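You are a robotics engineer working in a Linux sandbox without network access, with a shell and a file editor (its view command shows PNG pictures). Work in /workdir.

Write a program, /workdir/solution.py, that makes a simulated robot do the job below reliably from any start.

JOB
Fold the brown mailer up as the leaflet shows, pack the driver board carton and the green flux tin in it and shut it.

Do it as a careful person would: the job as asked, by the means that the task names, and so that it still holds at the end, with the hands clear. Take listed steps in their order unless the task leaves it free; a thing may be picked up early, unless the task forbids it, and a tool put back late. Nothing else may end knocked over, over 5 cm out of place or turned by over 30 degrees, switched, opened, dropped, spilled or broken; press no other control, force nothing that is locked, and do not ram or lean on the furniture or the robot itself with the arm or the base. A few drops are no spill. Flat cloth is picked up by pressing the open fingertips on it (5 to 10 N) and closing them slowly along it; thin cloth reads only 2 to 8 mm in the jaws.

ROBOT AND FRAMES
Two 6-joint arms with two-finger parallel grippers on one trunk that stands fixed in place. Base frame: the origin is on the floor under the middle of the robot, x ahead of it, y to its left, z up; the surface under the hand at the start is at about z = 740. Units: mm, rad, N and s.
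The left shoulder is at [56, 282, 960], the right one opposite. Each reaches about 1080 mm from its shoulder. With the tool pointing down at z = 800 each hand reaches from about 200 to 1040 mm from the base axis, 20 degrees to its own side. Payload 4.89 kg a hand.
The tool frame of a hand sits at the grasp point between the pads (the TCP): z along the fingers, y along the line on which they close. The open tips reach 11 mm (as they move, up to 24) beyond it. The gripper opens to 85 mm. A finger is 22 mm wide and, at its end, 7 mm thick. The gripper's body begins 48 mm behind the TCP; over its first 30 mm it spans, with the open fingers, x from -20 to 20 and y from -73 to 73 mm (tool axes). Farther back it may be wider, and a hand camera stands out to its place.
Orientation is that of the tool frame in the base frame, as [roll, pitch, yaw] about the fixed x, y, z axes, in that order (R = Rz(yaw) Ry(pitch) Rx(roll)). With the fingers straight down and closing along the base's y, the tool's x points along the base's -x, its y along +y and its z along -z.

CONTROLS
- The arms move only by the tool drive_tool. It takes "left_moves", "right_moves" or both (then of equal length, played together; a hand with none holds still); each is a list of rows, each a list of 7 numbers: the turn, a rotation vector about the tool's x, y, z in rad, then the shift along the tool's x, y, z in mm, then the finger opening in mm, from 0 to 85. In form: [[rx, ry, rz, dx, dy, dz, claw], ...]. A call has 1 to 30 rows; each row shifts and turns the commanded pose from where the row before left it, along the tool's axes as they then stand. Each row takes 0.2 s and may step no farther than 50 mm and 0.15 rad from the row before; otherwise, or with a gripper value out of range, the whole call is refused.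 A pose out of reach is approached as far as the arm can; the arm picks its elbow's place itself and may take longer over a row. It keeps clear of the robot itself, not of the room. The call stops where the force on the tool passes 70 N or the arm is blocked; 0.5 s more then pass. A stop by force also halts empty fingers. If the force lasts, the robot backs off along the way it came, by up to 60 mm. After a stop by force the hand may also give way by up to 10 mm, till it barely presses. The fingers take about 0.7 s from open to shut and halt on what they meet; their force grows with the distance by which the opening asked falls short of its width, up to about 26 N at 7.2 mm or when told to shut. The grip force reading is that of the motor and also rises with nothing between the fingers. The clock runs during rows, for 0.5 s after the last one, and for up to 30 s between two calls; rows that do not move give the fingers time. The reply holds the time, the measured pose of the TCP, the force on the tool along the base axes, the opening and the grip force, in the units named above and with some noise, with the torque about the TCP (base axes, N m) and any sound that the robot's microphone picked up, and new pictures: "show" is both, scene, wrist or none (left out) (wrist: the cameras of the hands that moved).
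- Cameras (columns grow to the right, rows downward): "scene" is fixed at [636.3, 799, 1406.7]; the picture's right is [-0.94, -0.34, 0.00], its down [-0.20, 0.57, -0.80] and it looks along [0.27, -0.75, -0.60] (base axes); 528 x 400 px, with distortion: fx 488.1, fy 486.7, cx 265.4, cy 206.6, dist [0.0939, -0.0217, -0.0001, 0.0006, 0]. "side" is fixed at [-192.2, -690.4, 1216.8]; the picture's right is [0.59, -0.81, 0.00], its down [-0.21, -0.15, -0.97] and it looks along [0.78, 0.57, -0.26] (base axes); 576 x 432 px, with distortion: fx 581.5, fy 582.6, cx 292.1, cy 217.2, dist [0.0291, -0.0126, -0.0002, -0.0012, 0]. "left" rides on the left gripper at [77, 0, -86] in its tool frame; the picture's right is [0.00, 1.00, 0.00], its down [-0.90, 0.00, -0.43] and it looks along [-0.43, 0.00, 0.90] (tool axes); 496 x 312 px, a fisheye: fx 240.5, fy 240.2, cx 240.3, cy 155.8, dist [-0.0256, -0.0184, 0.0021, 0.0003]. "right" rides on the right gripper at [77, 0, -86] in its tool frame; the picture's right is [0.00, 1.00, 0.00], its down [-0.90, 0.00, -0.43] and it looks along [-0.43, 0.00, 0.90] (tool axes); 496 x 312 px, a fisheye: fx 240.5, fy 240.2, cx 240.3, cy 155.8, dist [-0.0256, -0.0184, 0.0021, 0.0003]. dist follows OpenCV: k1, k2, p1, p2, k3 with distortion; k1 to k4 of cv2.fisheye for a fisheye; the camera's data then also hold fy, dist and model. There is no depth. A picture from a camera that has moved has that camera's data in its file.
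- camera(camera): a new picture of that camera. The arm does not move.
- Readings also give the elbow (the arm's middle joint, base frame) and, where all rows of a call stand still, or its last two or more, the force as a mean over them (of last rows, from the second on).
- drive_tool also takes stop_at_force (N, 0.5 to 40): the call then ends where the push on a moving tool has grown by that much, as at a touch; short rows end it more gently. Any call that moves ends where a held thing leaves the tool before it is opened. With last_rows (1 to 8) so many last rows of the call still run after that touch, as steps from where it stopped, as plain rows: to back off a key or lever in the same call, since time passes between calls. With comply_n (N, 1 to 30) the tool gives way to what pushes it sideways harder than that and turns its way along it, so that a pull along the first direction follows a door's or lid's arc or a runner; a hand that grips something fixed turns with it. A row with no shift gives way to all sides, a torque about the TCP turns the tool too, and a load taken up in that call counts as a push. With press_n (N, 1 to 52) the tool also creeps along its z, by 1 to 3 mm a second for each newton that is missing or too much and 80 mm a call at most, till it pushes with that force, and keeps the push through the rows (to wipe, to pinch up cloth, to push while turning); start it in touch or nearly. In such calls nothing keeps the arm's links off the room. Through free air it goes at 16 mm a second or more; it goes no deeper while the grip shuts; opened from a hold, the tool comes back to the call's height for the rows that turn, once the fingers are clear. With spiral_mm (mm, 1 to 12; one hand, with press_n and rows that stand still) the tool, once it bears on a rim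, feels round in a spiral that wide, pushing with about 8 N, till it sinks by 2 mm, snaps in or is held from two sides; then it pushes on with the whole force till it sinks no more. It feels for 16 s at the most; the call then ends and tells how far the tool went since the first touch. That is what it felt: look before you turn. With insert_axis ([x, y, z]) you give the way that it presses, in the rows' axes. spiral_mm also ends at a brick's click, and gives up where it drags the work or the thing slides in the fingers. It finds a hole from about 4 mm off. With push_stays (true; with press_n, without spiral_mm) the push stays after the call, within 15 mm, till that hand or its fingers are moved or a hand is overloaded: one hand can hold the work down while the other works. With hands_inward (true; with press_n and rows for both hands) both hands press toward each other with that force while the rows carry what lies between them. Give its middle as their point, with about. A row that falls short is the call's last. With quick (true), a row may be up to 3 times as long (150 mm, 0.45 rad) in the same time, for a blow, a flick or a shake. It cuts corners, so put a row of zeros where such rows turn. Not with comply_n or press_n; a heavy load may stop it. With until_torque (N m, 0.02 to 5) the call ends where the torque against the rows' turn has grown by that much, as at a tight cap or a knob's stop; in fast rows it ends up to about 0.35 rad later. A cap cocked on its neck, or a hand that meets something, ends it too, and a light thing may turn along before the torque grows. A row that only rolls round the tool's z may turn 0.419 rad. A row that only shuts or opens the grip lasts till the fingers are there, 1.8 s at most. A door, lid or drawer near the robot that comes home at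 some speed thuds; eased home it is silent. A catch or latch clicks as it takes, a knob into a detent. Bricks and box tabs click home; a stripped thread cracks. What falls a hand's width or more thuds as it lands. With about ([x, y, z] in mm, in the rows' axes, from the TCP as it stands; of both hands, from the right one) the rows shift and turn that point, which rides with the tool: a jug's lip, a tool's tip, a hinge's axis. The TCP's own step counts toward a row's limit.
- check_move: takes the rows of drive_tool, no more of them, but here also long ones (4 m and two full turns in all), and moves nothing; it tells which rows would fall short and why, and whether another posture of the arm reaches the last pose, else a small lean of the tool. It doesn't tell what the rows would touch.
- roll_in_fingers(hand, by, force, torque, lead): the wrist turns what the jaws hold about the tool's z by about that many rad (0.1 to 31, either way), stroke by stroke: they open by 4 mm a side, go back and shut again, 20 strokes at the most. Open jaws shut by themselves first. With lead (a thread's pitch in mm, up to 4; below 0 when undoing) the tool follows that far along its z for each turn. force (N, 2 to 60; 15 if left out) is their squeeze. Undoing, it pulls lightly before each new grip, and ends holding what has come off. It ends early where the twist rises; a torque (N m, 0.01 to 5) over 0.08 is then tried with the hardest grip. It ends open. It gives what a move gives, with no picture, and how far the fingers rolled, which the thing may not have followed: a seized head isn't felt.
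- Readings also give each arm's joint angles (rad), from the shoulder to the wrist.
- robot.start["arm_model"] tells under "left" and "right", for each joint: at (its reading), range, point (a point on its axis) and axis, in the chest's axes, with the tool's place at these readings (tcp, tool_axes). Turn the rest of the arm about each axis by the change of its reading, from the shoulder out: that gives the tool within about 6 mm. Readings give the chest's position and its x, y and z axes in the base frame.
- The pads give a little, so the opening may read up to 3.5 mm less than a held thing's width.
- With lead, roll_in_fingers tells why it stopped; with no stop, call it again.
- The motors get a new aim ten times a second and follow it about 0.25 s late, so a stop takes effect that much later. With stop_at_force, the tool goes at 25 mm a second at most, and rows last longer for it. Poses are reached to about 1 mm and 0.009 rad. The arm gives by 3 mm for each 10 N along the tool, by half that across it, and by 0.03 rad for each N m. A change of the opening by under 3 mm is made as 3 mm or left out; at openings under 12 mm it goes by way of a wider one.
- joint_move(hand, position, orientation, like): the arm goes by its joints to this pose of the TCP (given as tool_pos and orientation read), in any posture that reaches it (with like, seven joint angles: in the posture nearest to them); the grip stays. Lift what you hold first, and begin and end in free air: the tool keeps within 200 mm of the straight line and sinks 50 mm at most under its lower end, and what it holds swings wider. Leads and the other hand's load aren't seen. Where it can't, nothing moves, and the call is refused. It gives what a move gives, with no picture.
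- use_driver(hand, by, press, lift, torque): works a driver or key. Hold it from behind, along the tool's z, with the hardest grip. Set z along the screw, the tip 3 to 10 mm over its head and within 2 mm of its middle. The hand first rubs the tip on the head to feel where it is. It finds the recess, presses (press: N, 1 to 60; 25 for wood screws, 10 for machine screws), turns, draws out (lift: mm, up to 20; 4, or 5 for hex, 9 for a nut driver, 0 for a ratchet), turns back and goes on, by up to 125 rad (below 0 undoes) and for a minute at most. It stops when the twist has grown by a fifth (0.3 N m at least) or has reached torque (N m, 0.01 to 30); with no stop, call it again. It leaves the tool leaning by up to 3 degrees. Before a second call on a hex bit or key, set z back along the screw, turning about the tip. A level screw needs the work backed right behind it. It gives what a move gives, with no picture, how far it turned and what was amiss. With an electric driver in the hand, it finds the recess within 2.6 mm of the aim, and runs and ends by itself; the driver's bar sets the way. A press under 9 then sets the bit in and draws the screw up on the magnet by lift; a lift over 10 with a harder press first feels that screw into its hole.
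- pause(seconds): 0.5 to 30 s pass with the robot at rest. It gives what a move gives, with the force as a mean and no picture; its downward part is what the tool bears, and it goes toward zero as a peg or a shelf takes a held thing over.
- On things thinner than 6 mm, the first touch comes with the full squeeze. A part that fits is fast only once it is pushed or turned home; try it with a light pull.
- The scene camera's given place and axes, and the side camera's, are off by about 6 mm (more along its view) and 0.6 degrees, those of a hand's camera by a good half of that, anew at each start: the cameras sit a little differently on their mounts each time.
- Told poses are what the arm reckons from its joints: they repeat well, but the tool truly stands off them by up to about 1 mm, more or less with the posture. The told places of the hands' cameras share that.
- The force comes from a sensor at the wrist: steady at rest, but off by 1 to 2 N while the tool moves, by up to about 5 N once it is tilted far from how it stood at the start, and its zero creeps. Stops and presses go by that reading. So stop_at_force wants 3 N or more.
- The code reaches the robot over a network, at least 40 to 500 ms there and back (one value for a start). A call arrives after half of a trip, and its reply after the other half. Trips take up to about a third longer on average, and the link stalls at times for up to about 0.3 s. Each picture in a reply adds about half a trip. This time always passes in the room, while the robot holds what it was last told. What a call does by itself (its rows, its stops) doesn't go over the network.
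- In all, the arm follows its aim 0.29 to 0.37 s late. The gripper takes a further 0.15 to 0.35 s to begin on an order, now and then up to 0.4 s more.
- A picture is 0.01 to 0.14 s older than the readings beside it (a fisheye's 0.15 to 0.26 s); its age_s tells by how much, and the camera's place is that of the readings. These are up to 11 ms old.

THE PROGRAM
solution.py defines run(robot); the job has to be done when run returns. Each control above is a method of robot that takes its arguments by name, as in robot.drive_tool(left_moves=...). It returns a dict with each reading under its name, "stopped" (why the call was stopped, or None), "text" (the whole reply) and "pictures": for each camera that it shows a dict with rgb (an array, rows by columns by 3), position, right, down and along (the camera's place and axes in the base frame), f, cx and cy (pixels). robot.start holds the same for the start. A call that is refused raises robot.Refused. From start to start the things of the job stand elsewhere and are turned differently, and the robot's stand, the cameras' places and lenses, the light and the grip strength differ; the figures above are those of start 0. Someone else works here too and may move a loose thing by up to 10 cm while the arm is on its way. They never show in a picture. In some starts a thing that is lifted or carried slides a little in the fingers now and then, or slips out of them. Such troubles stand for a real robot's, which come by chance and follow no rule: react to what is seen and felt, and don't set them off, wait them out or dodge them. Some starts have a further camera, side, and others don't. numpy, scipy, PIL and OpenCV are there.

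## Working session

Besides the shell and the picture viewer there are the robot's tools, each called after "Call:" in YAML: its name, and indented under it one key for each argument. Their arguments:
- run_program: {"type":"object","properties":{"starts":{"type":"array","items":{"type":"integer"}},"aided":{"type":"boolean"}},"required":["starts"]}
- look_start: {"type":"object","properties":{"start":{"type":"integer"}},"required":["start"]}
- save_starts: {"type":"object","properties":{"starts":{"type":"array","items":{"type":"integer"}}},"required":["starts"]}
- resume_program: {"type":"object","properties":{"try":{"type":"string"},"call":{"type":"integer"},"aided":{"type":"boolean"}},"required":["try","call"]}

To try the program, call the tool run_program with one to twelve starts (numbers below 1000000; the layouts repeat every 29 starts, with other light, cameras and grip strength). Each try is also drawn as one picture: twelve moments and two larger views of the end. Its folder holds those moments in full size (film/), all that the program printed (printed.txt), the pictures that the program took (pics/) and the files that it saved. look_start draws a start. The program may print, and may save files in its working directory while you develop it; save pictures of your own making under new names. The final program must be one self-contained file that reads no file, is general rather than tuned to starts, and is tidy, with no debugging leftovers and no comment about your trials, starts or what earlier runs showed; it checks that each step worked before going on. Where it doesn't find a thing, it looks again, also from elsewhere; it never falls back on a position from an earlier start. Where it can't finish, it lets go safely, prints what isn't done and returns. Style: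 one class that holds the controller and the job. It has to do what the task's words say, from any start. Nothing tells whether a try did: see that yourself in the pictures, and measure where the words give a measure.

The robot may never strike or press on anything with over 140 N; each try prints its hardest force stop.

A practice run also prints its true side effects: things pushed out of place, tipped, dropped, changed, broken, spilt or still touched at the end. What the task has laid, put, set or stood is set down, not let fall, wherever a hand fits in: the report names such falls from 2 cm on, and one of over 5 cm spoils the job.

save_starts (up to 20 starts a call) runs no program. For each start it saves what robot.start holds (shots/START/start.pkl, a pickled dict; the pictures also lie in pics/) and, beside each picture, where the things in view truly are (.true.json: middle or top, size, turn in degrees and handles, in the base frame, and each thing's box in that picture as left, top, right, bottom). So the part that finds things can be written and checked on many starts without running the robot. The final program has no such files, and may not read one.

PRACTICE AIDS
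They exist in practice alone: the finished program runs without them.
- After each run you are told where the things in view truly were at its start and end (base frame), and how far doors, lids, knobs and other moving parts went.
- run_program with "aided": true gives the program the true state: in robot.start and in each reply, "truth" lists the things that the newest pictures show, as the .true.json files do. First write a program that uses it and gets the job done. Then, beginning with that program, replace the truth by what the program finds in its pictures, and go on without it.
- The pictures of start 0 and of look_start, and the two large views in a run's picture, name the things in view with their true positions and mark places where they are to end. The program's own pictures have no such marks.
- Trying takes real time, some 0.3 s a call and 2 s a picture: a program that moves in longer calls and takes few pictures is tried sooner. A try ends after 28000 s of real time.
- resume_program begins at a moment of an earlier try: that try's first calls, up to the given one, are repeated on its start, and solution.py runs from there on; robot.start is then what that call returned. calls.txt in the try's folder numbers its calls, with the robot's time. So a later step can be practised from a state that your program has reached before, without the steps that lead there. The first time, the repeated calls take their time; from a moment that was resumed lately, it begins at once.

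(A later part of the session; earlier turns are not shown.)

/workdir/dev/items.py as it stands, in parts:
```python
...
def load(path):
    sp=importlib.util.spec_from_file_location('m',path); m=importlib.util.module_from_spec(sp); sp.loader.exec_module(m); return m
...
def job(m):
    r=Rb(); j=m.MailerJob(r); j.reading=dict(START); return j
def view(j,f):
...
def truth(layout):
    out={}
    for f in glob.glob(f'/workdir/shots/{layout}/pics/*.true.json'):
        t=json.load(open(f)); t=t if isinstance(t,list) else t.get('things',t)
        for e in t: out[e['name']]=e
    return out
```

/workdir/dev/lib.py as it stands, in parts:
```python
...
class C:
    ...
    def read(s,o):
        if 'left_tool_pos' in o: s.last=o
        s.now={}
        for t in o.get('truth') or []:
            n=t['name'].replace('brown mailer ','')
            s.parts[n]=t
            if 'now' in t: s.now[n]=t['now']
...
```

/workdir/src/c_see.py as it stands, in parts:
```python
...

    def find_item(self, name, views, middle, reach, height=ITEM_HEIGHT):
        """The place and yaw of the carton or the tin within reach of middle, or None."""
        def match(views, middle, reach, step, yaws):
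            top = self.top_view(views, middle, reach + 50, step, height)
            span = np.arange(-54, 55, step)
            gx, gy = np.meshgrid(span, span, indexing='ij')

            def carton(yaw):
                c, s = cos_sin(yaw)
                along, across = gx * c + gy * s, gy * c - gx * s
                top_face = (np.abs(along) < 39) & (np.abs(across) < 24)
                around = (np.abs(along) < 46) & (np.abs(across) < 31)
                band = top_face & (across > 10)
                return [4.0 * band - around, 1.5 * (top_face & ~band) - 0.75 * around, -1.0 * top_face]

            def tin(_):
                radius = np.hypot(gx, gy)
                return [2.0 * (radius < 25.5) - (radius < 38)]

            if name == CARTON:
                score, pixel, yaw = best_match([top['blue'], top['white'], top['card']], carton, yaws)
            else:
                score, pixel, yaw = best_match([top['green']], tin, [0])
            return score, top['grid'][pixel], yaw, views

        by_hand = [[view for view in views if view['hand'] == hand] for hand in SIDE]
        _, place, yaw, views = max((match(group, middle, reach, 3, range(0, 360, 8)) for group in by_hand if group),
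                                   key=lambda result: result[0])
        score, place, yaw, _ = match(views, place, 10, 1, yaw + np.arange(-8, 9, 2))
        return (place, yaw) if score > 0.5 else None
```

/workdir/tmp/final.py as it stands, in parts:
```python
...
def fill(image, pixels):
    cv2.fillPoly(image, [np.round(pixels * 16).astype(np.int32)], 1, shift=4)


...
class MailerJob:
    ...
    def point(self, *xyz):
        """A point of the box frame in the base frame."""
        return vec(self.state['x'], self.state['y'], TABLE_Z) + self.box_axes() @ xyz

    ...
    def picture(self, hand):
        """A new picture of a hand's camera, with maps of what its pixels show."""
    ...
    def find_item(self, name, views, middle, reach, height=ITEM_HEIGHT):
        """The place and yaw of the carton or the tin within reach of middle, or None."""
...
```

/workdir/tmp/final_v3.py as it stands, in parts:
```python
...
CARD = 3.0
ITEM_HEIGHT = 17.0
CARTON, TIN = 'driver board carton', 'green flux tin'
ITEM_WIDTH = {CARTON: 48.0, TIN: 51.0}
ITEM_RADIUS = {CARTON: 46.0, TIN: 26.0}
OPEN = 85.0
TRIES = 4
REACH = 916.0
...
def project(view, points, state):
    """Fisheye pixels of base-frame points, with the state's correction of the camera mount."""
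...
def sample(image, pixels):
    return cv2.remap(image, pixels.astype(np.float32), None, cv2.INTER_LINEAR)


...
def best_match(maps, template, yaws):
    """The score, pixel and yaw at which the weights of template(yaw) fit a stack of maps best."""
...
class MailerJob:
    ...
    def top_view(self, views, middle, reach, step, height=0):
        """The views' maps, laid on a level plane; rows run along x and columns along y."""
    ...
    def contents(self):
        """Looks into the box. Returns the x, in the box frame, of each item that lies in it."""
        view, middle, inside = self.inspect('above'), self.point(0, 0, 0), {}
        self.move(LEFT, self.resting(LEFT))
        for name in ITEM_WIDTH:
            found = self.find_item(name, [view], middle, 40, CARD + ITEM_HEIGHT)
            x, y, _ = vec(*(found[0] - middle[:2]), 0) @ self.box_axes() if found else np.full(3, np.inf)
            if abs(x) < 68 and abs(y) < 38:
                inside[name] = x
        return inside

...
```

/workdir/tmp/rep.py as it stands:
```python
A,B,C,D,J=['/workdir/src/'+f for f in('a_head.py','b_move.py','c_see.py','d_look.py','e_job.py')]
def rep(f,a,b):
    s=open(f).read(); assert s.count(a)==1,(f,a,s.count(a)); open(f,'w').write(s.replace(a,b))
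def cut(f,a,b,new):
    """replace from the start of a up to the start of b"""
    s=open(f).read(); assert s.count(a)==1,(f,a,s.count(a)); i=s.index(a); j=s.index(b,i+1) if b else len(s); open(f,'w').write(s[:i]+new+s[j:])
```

View /workdir/tmp/m3.png

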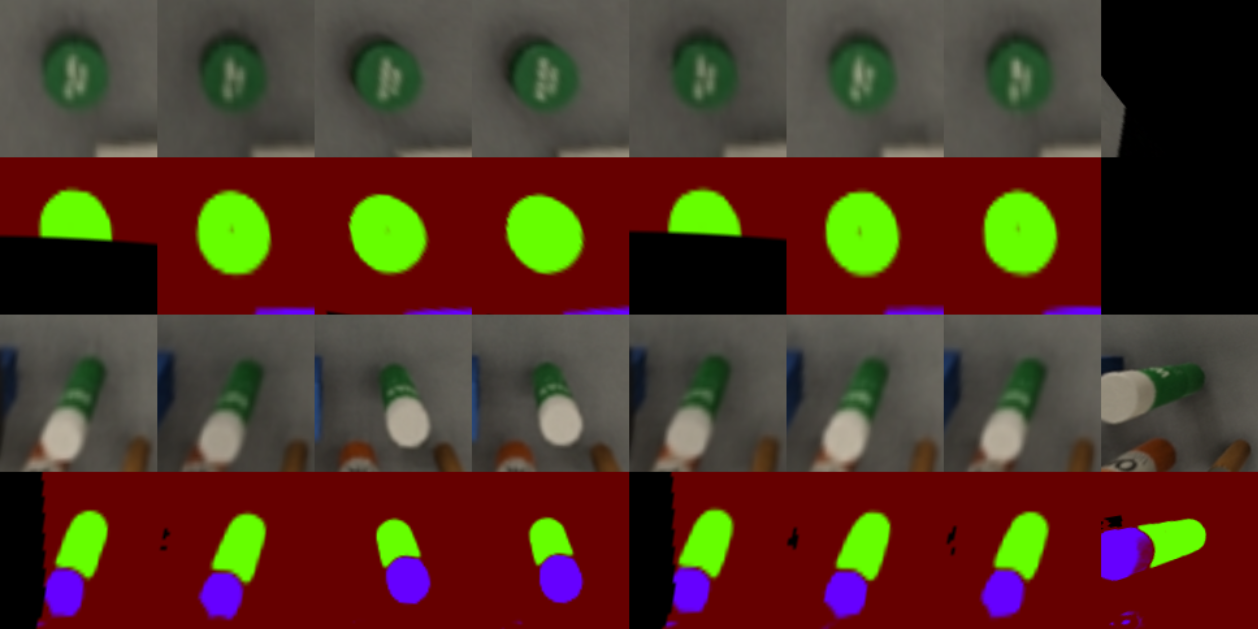

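```bash
cd /workdir && nproc && cat > tmp/t2.py <<'E'
import sys; sys.path.insert(0,'/workdir/dev')
from items import *
from multiprocessing import Pool
m=load('/workdir/tmp/final_v3.py')
def one(d):
    cv2.setNumThreads(1)
    j=job(m); out=[]; n=int(d.split('start')[1])
    F=[f for f in sorted(glob.glob(d+'/pics/*.png')) if '000_' not in f]
    for i,f in enumerate(F):
        try: v=view(j,f)
        except Exception as e: print(f,e); continue
        top=j.top_view([v],(820,20),390,3,17)
        out.append((n,i,len(F),f,v['position'],{k:(top[k]*255).astype(np.uint8) for k in('green','white','known','blue','card')}))
    return out
D=sorted(glob.glob('/workdir/runs/05[178]_start*'))
with Pool(4) as p: R=sum(p.map(one,D),[])
pickle.dump(R,open('/workdir/tmp/tops.pkl','wb')); print(len(R))
E
time python3 tmp/t2.py
```

```text
2
1572
real	1m27.949s
user	2m27.288s
sys	0m12.535s
```

```bash
cd /workdir && cat > tmp/t3.py <<'E'
import sys; sys.path.insert(0,'/workdir/dev')
from items import *
R=pickle.load(open('/workdir/tmp/tops.pkl','rb'))
span=np.arange(-54,55,3); gx,gy=np.meshgrid(span,span,indexing='ij'); r=np.hypot(gx,gy)
ring=lambda a,b:((r>=a)&(r<b))/((r>=a)&(r<b)).sum()
old=2.0*(r<25.5)-(r<38); old/=np.maximum(old,0).sum()
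T={'old':(old,0*r),'a':(ring(17,24)-ring(37,46),0*r),'b':(ring(17,24)-ring(37,46),-2*ring(0,36)),'c':(ring(19,25)-2*ring(37,46),-2*ring(17,36))}
ax=np.arange(-390,391,3); GX,GY=np.meshgrid(820+ax,20+ax,indexing='ij')
TR={l:truth(l) for l in range(29)}
wax={}
res={k:([],[],[]) for k in T}
for n,i,N,f,pos,t in R:
    tin=TR[n%29]['green flux tin']['centre']
    g,w,kn=(t[k].astype(np.float32)/255 for k in('green','white','known'))
    for k,(a,b) in T.items():
        s=cv2.filter2D(g,-1,a.astype(np.float32),borderType=0)+cv2.filter2D(w,-1,b.astype(np.float32),borderType=0)
        p=np.unravel_index(s.argmax(),s.shape); s2=np.where(np.hypot(GX-GX[p],GY-GY[p])>55,s,-9); q=np.unravel_index(s2.argmax(),s.shape)
        res[k][1].append((round(float(s2[q]),2),n,os.path.basename(f)[:-4],int(GX[q]),int(GY[q])))
        d=np.hypot(GX-tin[0],GY-tin[1])
        if i<4 and kn[d<30].mean()>.95:
            res[k][0].append((round(float(s[d<12].max()),2),n,os.path.basename(f)[:-4]))
        if i<4: res[k][2].append((round(float(s[d>55].max()),2),n,os.path.basename(f)[:-4]))
for k,(a,b,c) in res.items():
    print(k,len(a),'tin low',sorted(a)[:4],'\n  false survey',sorted(c)[-3:],'\n  2nd peak',sorted(b)[-4:])
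E
python3 tmp/t3.py
```

```text
old 113 tin low [(0.5, 1017, '006_left'), (0.59, 1019, '002_left'), (0.59, 1019, '005_left'), (0.59, 1020, '006_left')] 
  false survey [(0.65, 2030, '003_right'), (0.65, 2058, '006_left'), (0.65, 3030, '007_right')] 
  2nd peak [(0.65, 3030, '267_right', 889, -241), (0.65, 3030, '294_right', 889, -244), (0.65, 3030, '331_right', 883, -247), (0.65, 3030, '341_right', 883, -247)]
a 113 tin low [(0.92, 1017, '006_left'), (0.98, 2039, '007_right'), (0.99, 1019, '002_left'), (0.99, 1019, '005_left')] 
  false survey [(0.99, 3073, '006_left'), (0.99, 3073, '007_right'), (1.0, 3044, '007_right')] 
  2nd peak [(0.99, 2058, '031_right', 1180, -298), (0.99, 3044, '031_right', 1186, -295), (0.99, 3073, '006_left', 1177, -298), (1.0, 3073, '030_left', 1177, -298)]
b 113 tin low [(0.92, 1017, '006_left'), (0.98, 2039, '007_right'), (0.99, 1019, '002_left'), (0.99, 1019, '005_left')] 
  false survey [(0.99, 3073, '006_left'), (0.99, 3073, '007_right'), (1.0, 3044, '007_right')] 
  2nd peak [(0.99, 2058, '031_right', 1180, -298), (0.99, 3044, '031_right', 1186, -295), (0.99, 3073, '006_left', 1177, -298), (1.0, 3073, '030_left', 1177, -298)]
c 113 tin low [(0.83, 1017, '006_left'), (0.91, 1027, '007_right'), (0.91, 2039, '007_right'), (0.97, 1027, '006_left')] 
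  false survey [(0.99, 2058, '007_right'), (0.99, 3044, '007_right'), (0.99, 3073, '006_left')] 
  2nd peak [(0.98, 3073, '006_left', 631, -49), (0.99, 2058, '031_right', 1180, -298), (0.99, 3044, '031_right', 1186, -295), (0.99, 3073, '030_left', 1177, -298)]
```

```bash
cd /workdir && cat > tmp/t4.py <<'E'
import sys; sys.path.insert(0,'/workdir/dev')
from items import *
R=pickle.load(open('/workdir/tmp/tops.pkl','rb'))
m=load('/workdir/tmp/final_v3.py'); j=job(m)
span=np.arange(-54,55,3); gx,gy=np.meshgrid(span,span,indexing='ij'); r=np.hypot(gx,gy)
ring=lambda a,b:((r>=a)&(r<b))/((r>=a)&(r<b)).sum()
a,b=(ring(17,24)-ring(37,46),-2*ring(0,36))
ax=np.arange(-390,391,3); GX,GY=np.meshgrid(820+ax,20+ax,indexing='ij')
C=[]
for n,i,N,f,pos,t in R:
    g,w,kn=(t[k].astype(np.float32)/255 for k in('green','white','known'))
    s=cv2.filter2D(g,-1,a.astype(np.float32),borderType=0)+cv2.filter2D(w,-1,b.astype(np.float32),borderType=0)
    for rank in range(3):
        p=np.unravel_index(s.argmax(),s.shape)
        if s[p]<.45: break
        C.append((float(s[p]),rank,n,f,int(GX[p]),int(GY[p]),i,N)); s=np.where(np.hypot(GX-GX[p],GY-GY[p])>55,s,-9)
pickle.dump(C,open('/workdir/tmp/cands.pkl','wb'))
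far=[c for c in C if c[4]>1050]; print('far',len(far),'min x of far>0.7',sorted((c[4],c[5],round(c[0],2),c[2]%29) for c in far if c[0]>.7)[:8])
near=[c for c in C if c[4]<=1050]; print(np.histogram([c[0] for c in near],np.arange(.45,1.06,.05))[0])
sel=sorted(far)[::-1][:30:3]+sorted([c for c in near if c[0]<.9])[::-1]
sel=sel[:10]+[sel[10:][int(k)] for k in np.linspace(0,len(sel)-11,40)]
ims=[]
for c in sel:
    p=json.load(open(c[3][:-4]+'.json')); v={k:np.array(x) if isinstance(x,list) else x for k,x in p.items()}; v['hand']='left'; v['axes']=np.column_stack([v['right'],v['down'],v['along']])
    s=np.arange(-60,60); grid=np.stack(np.meshgrid(c[4]+s,c[5]+s,757,indexing='ij'),-1)[:,:,0]
    im=m.sample(cv2.imread(c[3]),m.project(v,grid,j.state)); cv2.putText(im,f'{c[0]:.2f} {c[4]}',(2,12),0,.4,(0,255,255),1); ims.append(im)
cv2.imwrite('/workdir/tmp/m3.png',np.vstack([np.hstack(ims[k:k+10]) for k in range(0,50,10)]))
E
python3 tmp/t4.py
```

```text
far 131 min x of far>0.7 [(1174, -319, 0.98, 28), (1177, -319, 0.96, 28), (1177, -298, 0.99, 28), (1177, -298, 1.0, 28), (1177, -295, 0.98, 28), (1180, -298, 0.99, 28), (1180, -298, 0.99, 28), (1180, -292, 0.99, 28)]
[229 548 223  46  27  11   9   7  13  33 355 549]
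```

View /workdir/tmp/m3.png

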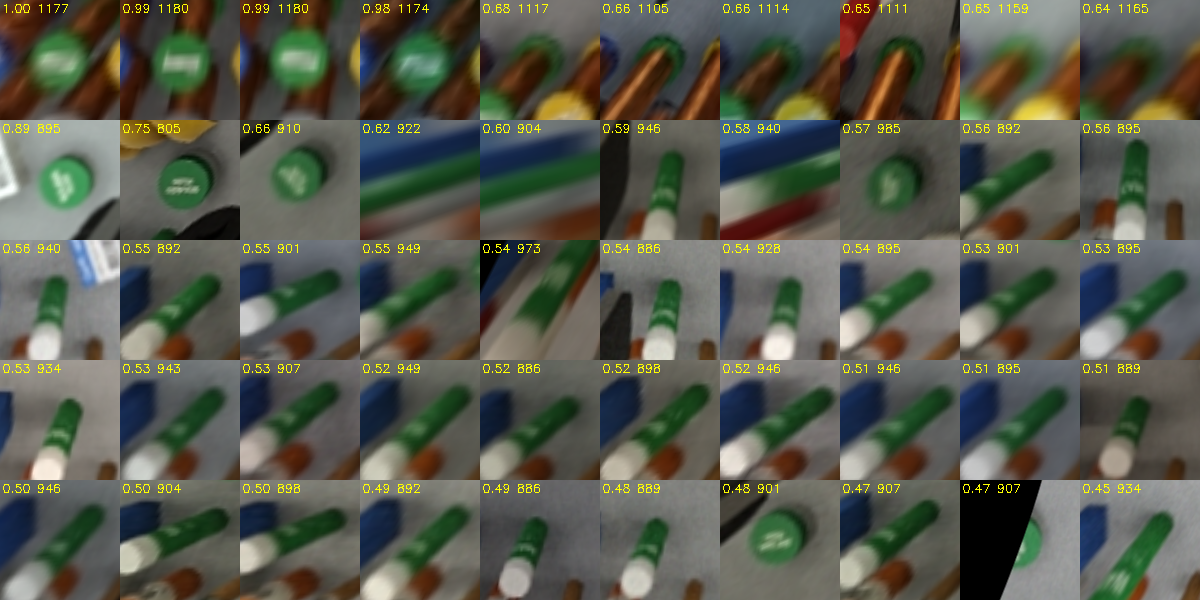

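```bash
cd /workdir && cp src/c_see.py tmp/c_see_v3.py && python3 - <<'E'
exec(open('tmp/rep.py').read())
rep(C,"""            def tin(_):
                radius = np.hypot(gx, gy)
                return [2.0 * (radius < 25.5) - (radius < 38)]
""","""            def tin(_):
                \"\"\"Green all round its rim, and neither green nor clutter about it.\"\"\"
                radius = np.hypot(gx, gy)
                rim, around = np.abs(radius - 20.5) < 3.5, np.abs(radius - 41.5) < 4.5
                return [rim + 0.1 * np.maximum(1 - (radius / 37) ** 2, 0) - 0.3 * around, -0.25 * around]
""")
rep(C,"""best_match([top['green']], tin, [0])""","""best_match([top['green'], top['known'] - top['table'] - top['card']], tin, [0])""")
rep(C,"""            top = self.top_view(views, middle, reach + 50, step, height)""","""            top = self.top_view(views, middle, reach + 50, step, floor + ITEM_SEEN_AT[name])""")
rep(C,"reach, height=ITEM_HEIGHT):","reach, floor=0):")
rep(C,"if score > 0.5 else None","if score > ITEM_LIKENESS[name] else None")
rep(A,"ITEM_HEIGHT = 17.0\n","")
rep(A,"OPEN = 85.0\n","ITEM_SEEN_AT = {CARTON: 17.0, TIN: 10.0}\nITEM_LIKENESS = {CARTON: 0.5, TIN: 0.66}\nOPEN = 85.0\n")
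rep(J,"40, CARD + ITEM_HEIGHT)","40, CARD)")
E
grep -n ITEM_HEIGHT src/*.py dev/wrap.py; cat src/[a-e]_*.py > tmp/cand.py
sed -i 's/return (place, yaw) if score > ITEM_LIKENESS\[name\] else None/return place, yaw, score/' tmp/cand.py
sed 's/return (place, yaw) if score > 0.5 else None/return place, yaw, score/' tmp/final_v3.py > tmp/cand_old.py
python3 - <<'E'
import pickle
R=pickle.load(open('/workdir/runs/050_start3/rec.pkl','rb')); print(len(R)); 
for r in R[-12:]: print(r['tag'],r['by'][:4],r['cam'],{k:v['centre'] for k,v in r['parts'].items() if 'tin' in k})
E
ls runs/*/rec.pkl | wc -l; ls runs/0{45,48,50}_*/rec.pkl | wc -l
```

```text
34
fold_wing_right ['look', 'look_from', 'inspect', 'confirm'] right {'green flux tin': [921.0, -22.0, 748.0]}
pack_carton ['look', 'look_from', 'inspect', 'contents'] left {'green flux tin': [921.0, -22.0, 748.0]}
pack_carton ['look', 'locate', 'pack', 'attempt'] right {'green flux tin': [921.0, -22.0, 748.0]}
pack_carton ['look', 'locate', 'pick', 'pack'] right {'green flux tin': [921.0, -22.0, 748.0]}
pack_carton ['pick', 'pack', 'attempt', 'attempt'] right {'green flux tin': [921.0, -22.0, 748.0]}
pack_carton ['look', 'look_from', 'inspect', 'contents'] left {'green flux tin': [921.0, -22.0, 748.0]}
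pack_tin ['look', 'look_from', 'inspect', 'contents'] left {'green flux tin': [921.0, -22.0, 748.0]}
pack_tin ['look', 'locate', 'pack', 'attempt'] right {'green flux tin': [921.0, -22.0, 748.0]}
pack_tin ['look', 'locate', 'pick', 'pack'] right {'green flux tin': [921.0, -22.0, 748.0]}
pack_tin ['pick', 'pack', 'attempt', 'attempt'] right {'green flux tin': [921.0, -22.0, 748.0], 'dusting brush': [1000.0, -150.0, 776.0]}
pack_tin ['look', 'look_from', 'inspect', 'contents'] left {'green flux tin': [736.0, 150.0, 751.0], 'dusting brush': [1000.0, -150.0, 776.0]}
shut_lid ['look', 'look_from', 'inspect', 'confirm'] left {'green flux tin': [736.0, 151.0, 751.0], 'dusting brush': [1000.0, -150.0, 776.0]}
70
34
```

```bash
cd /workdir && cat > tmp/t5.py <<'E'
import sys; sys.path.insert(0,'/workdir/dev')
from items import *
from multiprocessing import Pool
M={'new':load('/workdir/tmp/cand.py')}
if len(sys.argv)>1: M['old']=load('/workdir/tmp/cand_old.py')
T,Cn='green flux tin','driver board carton'
def one(f):
    cv2.setNumThreads(1); out=[]
    for ver,m in M.items():
        j=job(m); grp=[]
        for r in pickle.load(open(f,'rb')):
            kind=next((k for k in('survey','locate','contents','pick') if k in r['by'][:4]),None)
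            if not kind: continue
            j.state=r['state']; j.table_tint=r['tint']; j.reading.update(r['o']); j.robot.reply={'pictures':{r['cam']:r['pic']}}
            v=j.picture(r['cam']); views=[v]
            if kind=='survey':
                grp.append(v)
                if len(grp)<4: continue
                views,grp=grp,[]
            for name in (T,Cn) if ver=='new' else (T,):
                if name not in r['parts']: continue
                c=np.array(r['parts'][name]['centre']); box=np.linalg.norm(c[:2]-j.point(0,0,0)[:2])<70 and r['tag'].startswith('pack')
                if kind=='contents':
                    p,y,s=j.find_item(name,views,j.point(0,0,0),40,3 if ver=='new' else 20)
                    out.append((ver,name,'in box' if box else 'FALSE box',s,np.linalg.norm(p-c[:2]) if box else 0,f[14:-8])); continue
                if not box:
                    axis=v['position'][:2]-c[:2]
                    px=m.project(v,c[None,None],j.state)[0,0]
                    if kind=='pick' and np.linalg.norm(px-(240,110))>45: continue
                    if kind=='locate' and np.linalg.norm(px-(240,100))>45: continue
                    p,y,s=j.find_item(name,views,*(((820,20),340) if kind=='survey' else (c,120)))
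                    out.append((ver,name,kind,s,np.linalg.norm(p-c[:2]),f[14:-8]))
                hid=[]
                for w in views:
                    w=dict(w); a=np.linspace(0,6.28,20); rad=52 if name==Cn else 36
                    pts=np.concatenate([np.column_stack([c[0]+rad*np.cos(a),c[1]+rad*np.sin(a),a*0+z]) for z in(740,760)])
                    mask=np.zeros(w['known'].shape,np.uint8); m.fill(mask,cv2.convexHull(m.project(w,pts,j.state).astype(np.float32)))
                    for k in('green','white','blue','card'): w[k]=w[k]*(1-mask)
                    w['table']=np.where(mask,w['known'],w['table']); hid.append(w)
                p,y,s=j.find_item(name,hid,*(((820,20),340) if kind=='survey' else (c,230)))
                out.append((ver,name,'FALSE '+kind,s,0,f[14:-8]+str(p)))
    return out
with Pool(2) as p: R=sum(p.map(one,sorted(glob.glob('/workdir/runs/04[58]_*/rec.pkl')+glob.glob('/workdir/runs/050_*/rec.pkl'))),[])
for key in sorted({r[:3] for r in R}):
    a=[r for r in R if r[:3]==key]; s=np.array([r[3] for r in a]); e=np.array([r[4] for r in a])
    if 'FALSE' in key[2]: w=max(a,key=lambda r:r[3]); print(key[0],key[1][-6:],key[2],len(a),'max',np.sort(s)[-3:].round(2),w[5])
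    else: w=min(a,key=lambda r:r[3]); print(key[0],key[1][-6:],key[2],len(a),'min',np.sort(s)[:3].round(2),'err med/top',np.median(e).round(1),np.sort(e)[-3:].round(1),w[5])
E
time python3 tmp/t5.py old
```

```text
new carton FALSE box 30 max [0.   0.   0.01] 048_start16
new carton FALSE locate 148 max [0.51 0.52 0.52] 048_start15[ 948. -375.]
new carton FALSE pick 80 max [0.51 0.54 0.55] 050_start20[1034. -417.]
new carton FALSE survey 63 max [0.58 0.58 0.58] 045_start5[ 926. -313.]
new carton in box 90 min [0.56 0.57 0.57] err med/top 1.6 [4.5 4.7 5. ] 048_start23
new carton locate 82 min [0.76 0.77 0.78] err med/top 1.0 [4.1 5.8 7.2] 050_start9
new carton pick 46 min [0.73 0.74 0.77] err med/top 1.4 [4.5 5.  5.8] 050_start9
new carton survey 63 min [0.72 0.78 0.79] err med/top 4.1 [ 8.5  9.2 10. ] 050_start9
new ux tin FALSE box 91 max [0. 0. 0.] 048_start18
new ux tin FALSE locate 75 max [0.49 0.49 0.51] 050_start28[ 902. -149.]
new ux tin FALSE pick 45 max [0.55 0.56 0.56] 045_start2[1175. -465.]
new ux tin FALSE survey 63 max [0.56 0.73 0.77] 050_start28[1192. -300.]
new ux tin in box 29 min [0.91 0.92 0.93] err med/top 2.0 [3.1 3.4 3.7] 048_start12
new ux tin locate 75 min [0.84 0.88 0.88] err med/top 2.2 [5.8 5.8 6.3] 048_start19
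new ux tin pick 45 min [0.83 0.9  0.9 ] err med/top 4.0 [7.6 7.6 7.6] 048_start19
new ux tin survey 63 min [0.76 0.79 0.8 ] err med/top 6.1 [11.4 12.2 14.8] 048_start19
old ux tin FALSE box 91 max [0. 0. 0.] 045_start1
old ux tin FALSE locate 75 max [0.62 0.62 0.62] 050_start17[ 941. -241.]
old ux tin FALSE pick 45 max [0.51 0.52 0.53] 050_start20[ 946. -193.]
old ux tin FALSE survey 63 max [0.64 0.64 0.64] 045_start7[ 887. -343.]
old ux tin in box 29 min [0.87 0.87 0.9 ] err med/top 1.2 [2.9 3.3 3.7] 048_start12
old ux tin locate 75 min [0.73 0.73 0.74] err med/top 2.0 [5.7 5.8 7.1] 050_start9
old ux tin pick 45 min [0.8 0.8 0.8] err med/top 2.0 [5.4 6.1 7.3] 045_start12
old ux tin survey 63 min [0.67 0.67 0.67] err med/top 4.1 [10.  10.  10.8] 050_start14
real	6m32.429s
user	12m9.819s
sys	0m9.650s
```

```bash
cd /workdir && cat go.sh && cat tmp/rep.py && wc -l src/*.py && cat src/a_head.py
```

```text
# usage: go.sh 'override=True,last=5' [run_dir stage]
cd /workdir; cat src/[a-e]_*.py > tmp/final.py; cat tmp/final.py dev/wrap.py > solution.py
echo "CFG.update($1)" >> solution.py
if [ -n "$2" ]; then python3 - "$2" "$3" <<'P'
import sys,pickle,zlib,base64
b=open(f'runs/{sys.argv[1]}/snap{sys.argv[2]}.pkl','rb').read()
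open('solution.py','a').write(f"CFG.update(first={sys.argv[2]},snap={base64.b64encode(zlib.compress(b))!r})\n"); print('resume at call',pickle.loads(b)['n'])
P
fi
python3 -c "import ast;ast.parse(open('solution.py').read())"; date +%T
A,B,C,D,J=['/workdir/src/'+f for f in('a_head.py','b_move.py','c_see.py','d_look.py','e_job.py')]
def rep(f,a,b):
    s=open(f).read(); assert s.count(a)==1,(f,a,s.count(a)); open(f,'w').write(s.replace(a,b))
def cut(f,a,b,new):
    """replace from the start of a up to the start of b"""
    s=open(f).read(); assert s.count(a)==1,(f,a,s.count(a)); i=s.index(a); j=s.index(b,i+1) if b else len(s); open(f,'w').write(s[:i]+new+s[j:])
  228 src/a_head.py
  124 src/b_move.py
  201 src/c_see.py
  100 src/d_look.py
  590 src/e_job.py
 1243 total
"""Folds the brown mailer up, packs the carton and the tin in it and shuts it.

Lengths are in mm and angles in degrees. The box frame has its origin under the
middle of the mailer's floor, x to the mailer's right, y toward the lid, z up.
The mailer is folded at the table's front edge, where a finger gets under it.
"""
import re
from contextlib import suppress
from functools import partial

import cv2
import numpy as np
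from scipy.spatial import KDTree
from scipy.spatial.transform import Rotation

LEFT, RIGHT = 'left', 'right'
SIDE = {LEFT: -1, RIGHT: 1}
OTHER = {LEFT: RIGHT, RIGHT: LEFT}
X, Y, Z = np.eye(3)
TABLE_Z = 740.0
CARD = 3.0
CARTON, TIN = 'driver board carton', 'green flux tin'
ITEM_WIDTH = {CARTON: 48.0, TIN: 51.0}
ITEM_RADIUS = {CARTON: 46.0, TIN: 26.0}
ITEM_SEEN_AT = {CARTON: 17.0, TIN: 10.0}
ITEM_LIKENESS = {CARTON: 0.5, TIN: 0.66}
OPEN = 85.0
TRIES = 4
REACH = 916.0
FOLD_Y, FOLD_YAW = 190.0, -90.0
PACK_X, PACK_LEAN, PACK_TILT = 36.0, 22.0, 14.0
POSE_LEEWAY = {'x': 30, 'y': 30, 'yaw': 10}
LOOSE_CREASES = ('back wall', 'front wall', 'lid', 'flap',
                 *(f'{side} {name}' for side in SIDE for name in ('front ear', 'back ear', 'inner wall', 'wing')))
CAMERA_AT = np.array([77.0, 0.0, -86.0])
FINGERTIP = np.array([[i * x, j * y, z] for x, y, z in ((11, 7.5, 0), (10, 13, -6))
                      for i in (-1, 1) for j in (-1, 1)])


def vec(*values):
    return np.array(values, float)


def unit(v):
    return np.asarray(v, float) / np.linalg.norm(v)


def cos_sin(angle):
    return np.cos(np.radians(angle)), np.sin(np.radians(angle))


def wrap(angle, period=360):
    return (angle + period / 2) % period - period / 2


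def ramp(value, zero, one):
    return np.clip((value - zero) / (one - zero), 0, 1)


def rot(axis, angle):
    return cv2.Rodrigues(unit(axis) * np.radians(angle))[0]


def pointing(along, camera_side):
    """Tool axes with the fingers along a direction and the camera to one side."""
    z = unit(along)
    x = unit(camera_side - z * (camera_side @ z))
    return np.column_stack([x, np.cross(z, x), z])


def lean(to_x, to_y, roll=0):
    """Tool axes of a hand that points down, with its wrist leaning toward +x and +y."""
    return rot((-to_y, to_x, 1e-9), np.hypot(to_x, to_y)) @ pointing(-Z, rot(Z, roll) @ -Y)


def slant(azimuth, tilt, camera_side):
    """Tool axes of a hand whose wrist is tilted from the vertical toward an azimuth."""
    c, s = cos_sin(tilt)
    return pointing(-vec(*cos_sin(azimuth), 0) * s - Z * c, camera_side)


def camera_pose(place, target, camera_side):
    """The pose of an open hand whose camera, at place, looks at target past the fingers."""
    axes = pointing(np.subtract(target, place), camera_side) @ rot(Y, 13)
    return place - axes @ CAMERA_AT, axes, OPEN


def shifted(pose, shift=0.0, gap=None):
    return pose[0] + shift, pose[1], pose[2] if gap is None else gap


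def turn_between(a, b):
    return Rotation.from_matrix(a[1].T @ b[1]).as_rotvec()


def between(a, b, share):
    return a[0] + share * (b[0] - a[0]), a[1] @ cv2.Rodrigues(share * turn_between(a, b))[0], b[2]


def plan_track(paths, step):
    """Cuts the hands' paths, which are played together, into rows of at most step."""
    track, start = [], {hand: poses[0] for hand, poses in paths.items()}
    for i in range(1, max(map(len, paths.values()))):
        goal = {hand: poses[min(i, len(poses) - 1)] for hand, poses in paths.items()}
        count = 1 + int(0.999 * max(max(np.linalg.norm(goal[hand][0] - start[hand][0]) / step,
                                        np.linalg.norm(turn_between(start[hand], goal[hand])) / 0.13)
                                    for hand in paths))
        track += [{hand: between(start[hand], goal[hand], (j + 1) / count) for hand in paths} for j in range(count)]
        start = goal
    return track


def rows_along(poses):
    return [np.r_[turn_between(a, b), (b[0] - a[0]) @ a[1], b[2]].tolist() for a, b in zip(poses, poses[1:])]


def tip_length(gap):
    """How far the fingertips reach beyond the TCP."""
    return np.sqrt(57.5 ** 2 - (gap / 2 - 5.7) ** 2) - 33.0


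def standoff(axes, normal):
    """Distance from a panel's mid-plane to the middle of a shut fingertip touching it."""
    return np.max(-FINGERTIP @ axes.T @ normal) + CARD / 2


def on_arc(angle, radius, offset):
    """Where a point of a panel, offset to its underside, is once the panel is folded by angle."""
    c, s = cos_sin(angle)
    return radius * c + offset * s, radius * s - offset * c


def rectangle(x0, x1, y0, y1):
    return np.array([[x0, y0], [x1, y0], [x1, y1], [x0, y1]], float)


def mailer_panels():
    """For each panel of the flat mailer: parent, point on its crease, crease axis, outline."""
    ear = np.array([[90, 60], [142.5, 60], [142.5, 96], [118, 111.5], [90, 111.5]], float)
    curve = np.column_stack(cos_sin(np.linspace(-90, 0, 7)))
    wing = np.vstack([vec(82, 176) + (48.5, 55.5) * curve, [[130.5, 202], [82, 218]]])
    flap = np.vstack([[[78, 224]], vec(58, 255.5) + 20 * curve[::-1] * [1, -1]])
    inner = np.array([[158.1, -54], [215, -51], [215, 51], [158.1, 54]])
    panels = {
        'floor': (None, None, None, rectangle(-93, 93, -56.5, 56.5)),
        'front wall': ('floor', vec(0, -56.5, 0), -X, rectangle(-90, 90, -114.5, -56.5)),
        'back wall': ('floor', vec(0, 56.5, 0), X, rectangle(-90, 90, 56.5, 114.5)),
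        'lid': ('back wall', vec(0, 114.5, 0), X, rectangle(-82, 82, 114.5, 224)),
        'flap': ('lid', vec(0, 224, 0), X, np.vstack([flap, flap[::-1] * [-1, 1]])),
    }
    for side, k in SIDE.items():
        for name, parent, x, outline in (
                ('front ear', 'front wall', 90, ear * [1, -1]),
                ('back ear', 'back wall', 90, ear),
                ('wing', 'lid', 82, wing),
                ('outer wall', 'floor', 93, rectangle(93, 151.2, -57.5, 57.5)),
                ('wall top', f'{side} outer wall', 151.2, rectangle(151.2, 158.1, -56, 56)),
                ('inner wall', f'{side} wall top', 158.1, inner)):
            panels[f'{side} {name}'] = (parent, vec(k * x, 0, 0), -k * Y, outline * [k, 1])
    return panels


def rim_points(outline):
    """Evenly spread points of an outline, each with a neighbour along it and one above it."""
    points = []
    for a, b in zip(outline, np.roll(outline, -1, axis=0)):
        a, b = vec(*a, 0), vec(*b, 0)
        for t in np.linspace(0, 1, int(np.linalg.norm(b - a) / 6) + 1, endpoint=False):
            point = a + t * (b - a)
            points.append([point, point + unit(b - a), point + Z * CARD / 2])
    return np.array(points)


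PANELS = mailer_panels()
RIMS = {name: rim_points(panel[3]) for name, panel in PANELS.items()}


def panel_rims(state):
    """The rim points of all panels in the base frame, for a pose and crease angles."""
    frames = {'floor': (rot(Z, state['yaw']), vec(state['x'], state['y'], TABLE_Z + CARD / 2))}
    for name, (parent, crease, axis, _) in PANELS.items():
        if parent:
            axes, origin = frames[parent]
            fold = rot(axis, state[name])
            frames[name] = (axes @ fold, origin + axes @ (crease - fold @ crease))
    return [RIMS[name] @ axes.T + origin for name, (axes, origin) in frames.items()]


def project(view, points, state):
    """Fisheye pixels of base-frame points, with the state's correction of the camera mount."""
    mount = vec(*(state[view['hand'], i] for i in range(6)))
    local = ((points - view['position']) @ view['axes'] - mount[:3]) @ cv2.Rodrigues(np.radians(mount[3:]))[0]
    radius = np.hypot(local[..., 0], local[..., 1]) + 1e-9
    theta = np.arctan2(radius, local[..., 2])
    scale = theta * np.polyval([*view['dist'][::-1], 1], theta ** 2) / radius
    return local[..., :2] * scale[..., None] * (view['f'], view['fy']) + (view['cx'], view['cy'])


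def sample(image, pixels):
    return cv2.remap(image, pixels.astype(np.float32), None, cv2.INTER_LINEAR)


def fill(image, pixels):
    cv2.fillPoly(image, [np.round(pixels * 16).astype(np.int32)], 1, shift=4)


def hand_blocks(gap):
    """Corners, in the tool frame, of blocks that enclose a hand and its wrist."""
    tip, half = tip_length(gap), gap / 2
    spans = [((-25, 25), (-45, 45), (-95, -44)), ((-55, 100), (-42, 42), (-330, -75))]
    for k in (-1, 1):
        spans += [((-14, 14), (k * (half - 3), k * (half + 17)), (tip - 40, tip + 3)),
                  ((-21, 21), (k * (half - 3), k * (half + 30)), (tip - 50, tip - 33)),
                  ((-22, 22), (k * 8, k * 76), (-85, tip - 50))]
    return [np.array([[x, y, z] for x in xs for y in ys for z in zs]) for xs, ys, zs in spans]


def best_match(maps, template, yaws):
    """The score, pixel and yaw at which the weights of template(yaw) fit a stack of maps best."""
    best = (-np.inf, None, None)
    for yaw in yaws:
        weights = np.array(template(yaw), np.float32)
        scores = sum(cv2.filter2D(m, -1, w, borderType=cv2.BORDER_CONSTANT) for m, w in zip(maps, weights))
        pixel = np.unravel_index(np.argmax(scores), scores.shape)
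        score = scores[pixel] / np.maximum(weights, 0).sum()
        if score > best[0]:
            best = (score, pixel, yaw)
    return best
```

```bash
cd /workdir && cat src/c_see.py
```

```text
    # ---- seeing ----

    def picture(self, hand):
        """A new picture of a hand's camera, with maps of what its pixels show."""
        reply = self.robot.camera(camera=hand)
        view = dict(reply['pictures'][hand], hand=hand)
        view['axes'] = np.column_stack([view['right'], view['down'], view['along']])
        log = np.log(cv2.GaussianBlur(view['rgb'].astype(np.float32), (0, 0), 0.7) + 4)
        red, green, blue = log.transpose(2, 0, 1)
        colour = np.dstack([red - blue, green - (red + blue) / 2, log.mean(axis=2)])
        known = self.unhidden(view)

        grid = np.stack(np.meshgrid(np.arange(650, 950, 5), np.arange(-250, 350, 5), TABLE_Z), -1)[:, :, 0]
        pixels = project(view, grid, self.state)
        on_table = sample(colour, pixels)[sample(known, pixels) > 0.9]
        if hand not in self.table_tint:
            self.table_tint[hand] = self.find_table_tint(on_table)
        tint = self.table_tint[hand]
        bare = on_table[np.linalg.norm(on_table[:, :2] - tint, axis=1) < 0.07, 2]
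        level = np.median(bare) if len(bare) > 30 else np.median(colour[known > 0, 2])
        warm, greenish, light = (colour - vec(*tint, level)).astype(np.float32).transpose(2, 0, 1)

        known *= light > -1.3
        neutral = ramp(np.hypot(warm, 2 * greenish), 0.17, 0.09)
        maps = {
            'card': ramp(warm, 0.33, 0.45) * ramp(warm, 1.05, 0.85) * ramp(greenish, -0.02, 0.02),
            'table': neutral * ramp(light, 0.3, 0.15),
            'white': neutral * np.maximum(ramp(light, 0.1, 0.28), ramp(colour[..., 2], 5.45, 5.52)),
            'green': ramp(greenish - 0.5 * np.maximum(warm, 0), 0.06, 0.16),
            'blue': ramp(warm, -0.2, -0.45) * ramp(greenish, 0.2, 0.1),
        }
        view.update({name: m * known for name, m in maps.items()}, known=known,
                    tinge=np.exp(red) - np.exp(blue + np.float32(tint[0])))
        return view

    @staticmethod
    def find_table_tint(colours):
        """The table's tint: the coolest one that covers a good share of the work area."""
        if len(colours) < 500:
            raise RuntimeError('the table is not in view')
        warm = colours[:, 0]
        levels = np.percentile(warm, np.arange(1, 100))
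        share = (np.abs(warm - levels[:, None]) < 0.04).mean(axis=1)
        level = levels[np.argmax(share > 0.3 * share.max())]
        return np.median(colours[np.abs(warm - level) < 0.1, :2], axis=0)

    def unhidden(self, view):
        """1 where a picture shows the room, 0 where it shows a hand or lies outside the lens."""
        rows, columns = np.indices(view['rgb'].shape[:2])
        hidden = (np.hypot(columns - view['cx'], rows - view['cy']) > 0.98 * view['f']).astype(np.uint8)
        for hand in SIDE:
            position, axes = self.measured(hand)
            for i, block in enumerate(hand_blocks(self.gap(hand))):
                corners = block @ axes.T + position
                if (hand, i) != (view['hand'], 1) and ((corners - view['position']) @ view['along']).max() > 0:
                    dense = ((corners + corners[:, None]) / 2).reshape(-1, 3)
                    fill(hidden, cv2.convexHull(project(view, dense, self.state).astype(np.float32)))
        return 1 - cv2.dilate(hidden, np.ones((5, 5), np.uint8)).astype(np.float32)

    def top_view(self, views, middle, reach, step, height=0):
        """The views' maps, laid on a level plane; rows run along x and columns along y."""
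        span = np.arange(-reach, reach + step / 2, step)
        grid = np.stack(np.meshgrid(middle[0] + span, middle[1] + span, TABLE_Z + height, indexing='ij'), -1)[:, :, 0]
        pixels = [project(view, grid, self.state) for view in views]
        top = {name: sum(sample(view[name], p) for view, p in zip(views, pixels))
               for name in ('known', 'card', 'table', 'white', 'green', 'blue')}
        count = np.maximum(top['known'], 1)
        return dict({name: m / count for name, m in top.items()}, grid=grid[..., :2])

    def find_edge(self, views):
        """Measures the x of the table's front edge, which the robot faces squarely."""
        top = self.top_view(views, (640, 60), 330, 1)
        table = top['table']
        floor = top['known'] - table - top['card']
        step = np.r_[-np.ones(30), 0, np.ones(30)]
        contrast = np.correlate((table - floor).mean(axis=1), step, 'same')
        row = 150 + np.argmax(contrast[150:-150])
        band = slice(row - 15, row + 16)
        clean = (top['known'][band].min(axis=0) > 0.9) & (table[row + 8:row + 30].mean(axis=0) > 0.8) \
            & (top['card'][row - 30:row - 15].mean(axis=0) < 0.2)
        if clean.sum() < 30:
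            return False
        profile = np.median(table[band, clean], axis=1)
        inside = ramp(profile, profile[:8].mean(), profile[-8:].mean())
        self.edge = top['grid'][row + 15, 0, 0] + 0.5 - inside.sum()
        return True

    def search_mailer(self, views, middle, reach, turn):
        """Sets the mailer's pose to the one, within reach and turn, that covers the most card."""
        step = 4
        top = self.top_view(views, middle, reach + 290, step, CARD)
        here = vec(self.state['x'], self.state['y'], 0)
        eye = np.mean([view['position'] for view in views], axis=0)

        def template(yaw):
            shape = np.zeros((161, 161), np.uint8)
            for rim in panel_rims(dict(self.state, yaw=yaw)):
                rays = rim[:, 0] - eye
                shadow = eye + rays * (TABLE_Z + CARD - eye[2]) / rays[:, 2:]
                fill(shape, (shadow - here)[:, 1::-1] / step + 80)
            return [2.0 * shape - cv2.dilate(shape, np.ones((13, 13), np.uint8))]

        yaws = self.state['yaw'] + np.arange(-turn, turn + 1, 4)
        _, pixel, yaw = best_match([2 * top['card'] - top['known']], template, yaws)
        self.state.update(x=top['grid'][pixel][0], y=top['grid'][pixel][1], yaw=wrap(yaw))

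    def outline_gaps(self, view, reach):
        """For the mailer's outline in a view: which rim points, their normals, and where the card ends."""
        rims = [project(view, rim, self.state) for rim in panel_rims(self.state)]
        shape = np.zeros(view['known'].shape, np.uint8)
        for rim in rims:
            fill(shape, rim[:, 0])
        points, ahead, above = np.concatenate(rims).transpose(1, 0, 2)
        normals = (ahead - points)[:, ::-1] * (1, -1)
        normals /= np.linalg.norm(normals, axis=1, keepdims=True) + 1e-9

        def across(image, offsets):
            return sample(image, points[:, None] + normals[:, None] * offsets[:, None])

        shape, near = shape.astype(np.float32), np.arange(2.0, 6.0)
        side = across(shape, -near).mean(axis=1) - across(shape, near).mean(axis=1)
        normals *= np.where(side < 0, -1, 1)[:, None]
        offsets = np.arange(-reach - 3, reach + 3.1, 0.5)
        known = across(view['known'], offsets)
        card = 2 * across(view['card'], offsets) - known
        total = np.cumsum(np.pad(card, ((0, 0), (1, 0))), axis=1)
        at, width = np.arange(6, len(offsets) - 5), max(6, reach)
        step = 2 * total[:, at] - total[:, np.maximum(at - width, 0)] - total[:, np.minimum(at + width, len(offsets))]
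        coarse = offsets[at[np.argmax(step - 0.02 * np.abs(offsets[at]), axis=1)]]
        close = np.abs(offsets - coarse[:, None]) <= 2.5
        slope = np.maximum(-np.gradient(across(view['tinge'], offsets), axis=1), 0) ** 2 * close + 1e-12
        thickness = np.abs(((above - points) * normals).sum(axis=1))
        ends = slope @ offsets / slope.sum(axis=1) + 0.2 - thickness
        ends[(step.max(axis=1) < 6) | (np.where(close, known, 1).min(axis=1) < 0.9)] = np.nan
        chosen = np.flatnonzero((np.abs(side) > 0.9) & (known[:, np.abs(offsets) < 3].min(axis=1) > 0.9))
        return chosen, normals[chosen], ends[chosen]

    def fit_mailer(self, views, free):
        """Fits the state's free entries, each given with its leeway, to the mailer's outline.

        Returns the share of the outline in view that matches.
        """
        names, leeway = list(free), vec(*free.values())
        prior = vec(*(self.state[name] for name in names))
        for reach in (24, 16, 10, 6, 4, 3, 3):
            gaps = [self.outline_gaps(view, reach) for view in views]

            def along_normals(state):
                points = np.concatenate(panel_rims(state))[:, 0]
                return np.concatenate([(project(view, points[chosen], state) * normals).sum(axis=1)
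                                       for view, (chosen, normals, _) in zip(views, gaps)])

            now = along_normals(self.state)
            errors = np.concatenate([ends for _, _, ends in gaps])
            found = np.isfinite(errors)
            if found.sum() < 25:
                return 0.0
            jacobian = np.column_stack([(along_normals({**self.state, name: self.state[name] + 0.1}) - now) / 0.1
                                        for name in names])[found]
            values, change = vec(*(self.state[name] for name in names)), np.zeros(len(names))
            for _ in range(6):
                weights = 0.5 / (1 + ((errors[found] - jacobian @ change) / (reach / 4)) ** 2) ** 2
                normal = (jacobian.T * weights) @ jacobian + np.diag(leeway ** -2)
                pull = (jacobian.T * weights) @ errors[found] + (prior - values) / leeway ** 2
                change = np.linalg.solve(normal, pull)
            self.state.update(zip(names, values + change))
        return np.sum(np.abs(errors[found] - jacobian @ change) < 1.5) / len(errors)

    def find_item(self, name, views, middle, reach, floor=0):
        """The place and yaw of the carton or the tin within reach of middle, or None."""
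        def match(views, middle, reach, step, yaws):
            top = self.top_view(views, middle, reach + 50, step, floor + ITEM_SEEN_AT[name])
            span = np.arange(-54, 55, step)
            gx, gy = np.meshgrid(span, span, indexing='ij')

            def carton(yaw):
                c, s = cos_sin(yaw)
                along, across = gx * c + gy * s, gy * c - gx * s
                top_face = (np.abs(along) < 39) & (np.abs(across) < 24)
                around = (np.abs(along) < 46) & (np.abs(across) < 31)
                band = top_face & (across > 10)
                return [4.0 * band - around, 1.5 * (top_face & ~band) - 0.75 * around, -1.0 * top_face]

            def tin(_):
                """Green all round its rim, and neither green nor clutter about it."""
                radius = np.hypot(gx, gy)
                rim, around = np.abs(radius - 20.5) < 3.5, np.abs(radius - 41.5) < 4.5
                return [rim + 0.1 * np.maximum(1 - (radius / 37) ** 2, 0) - 0.3 * around, -0.25 * around]

            if name == CARTON:
                score, pixel, yaw = best_match([top['blue'], top['white'], top['card']], carton, yaws)
            else:
                score, pixel, yaw = best_match([top['green'], top['known'] - top['table'] - top['card']], tin, [0])
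            return score, top['grid'][pixel], yaw, views

        by_hand = [[view for view in views if view['hand'] == hand] for hand in SIDE]
        _, place, yaw, views = max((match(group, middle, reach, 3, range(0, 360, 8)) for group in by_hand if group),
                                   key=lambda result: result[0])
        score, place, yaw, _ = match(views, place, 10, 1, yaw + np.arange(-8, 9, 2))
        return (place, yaw) if score > ITEM_LIKENESS[name] else None
```

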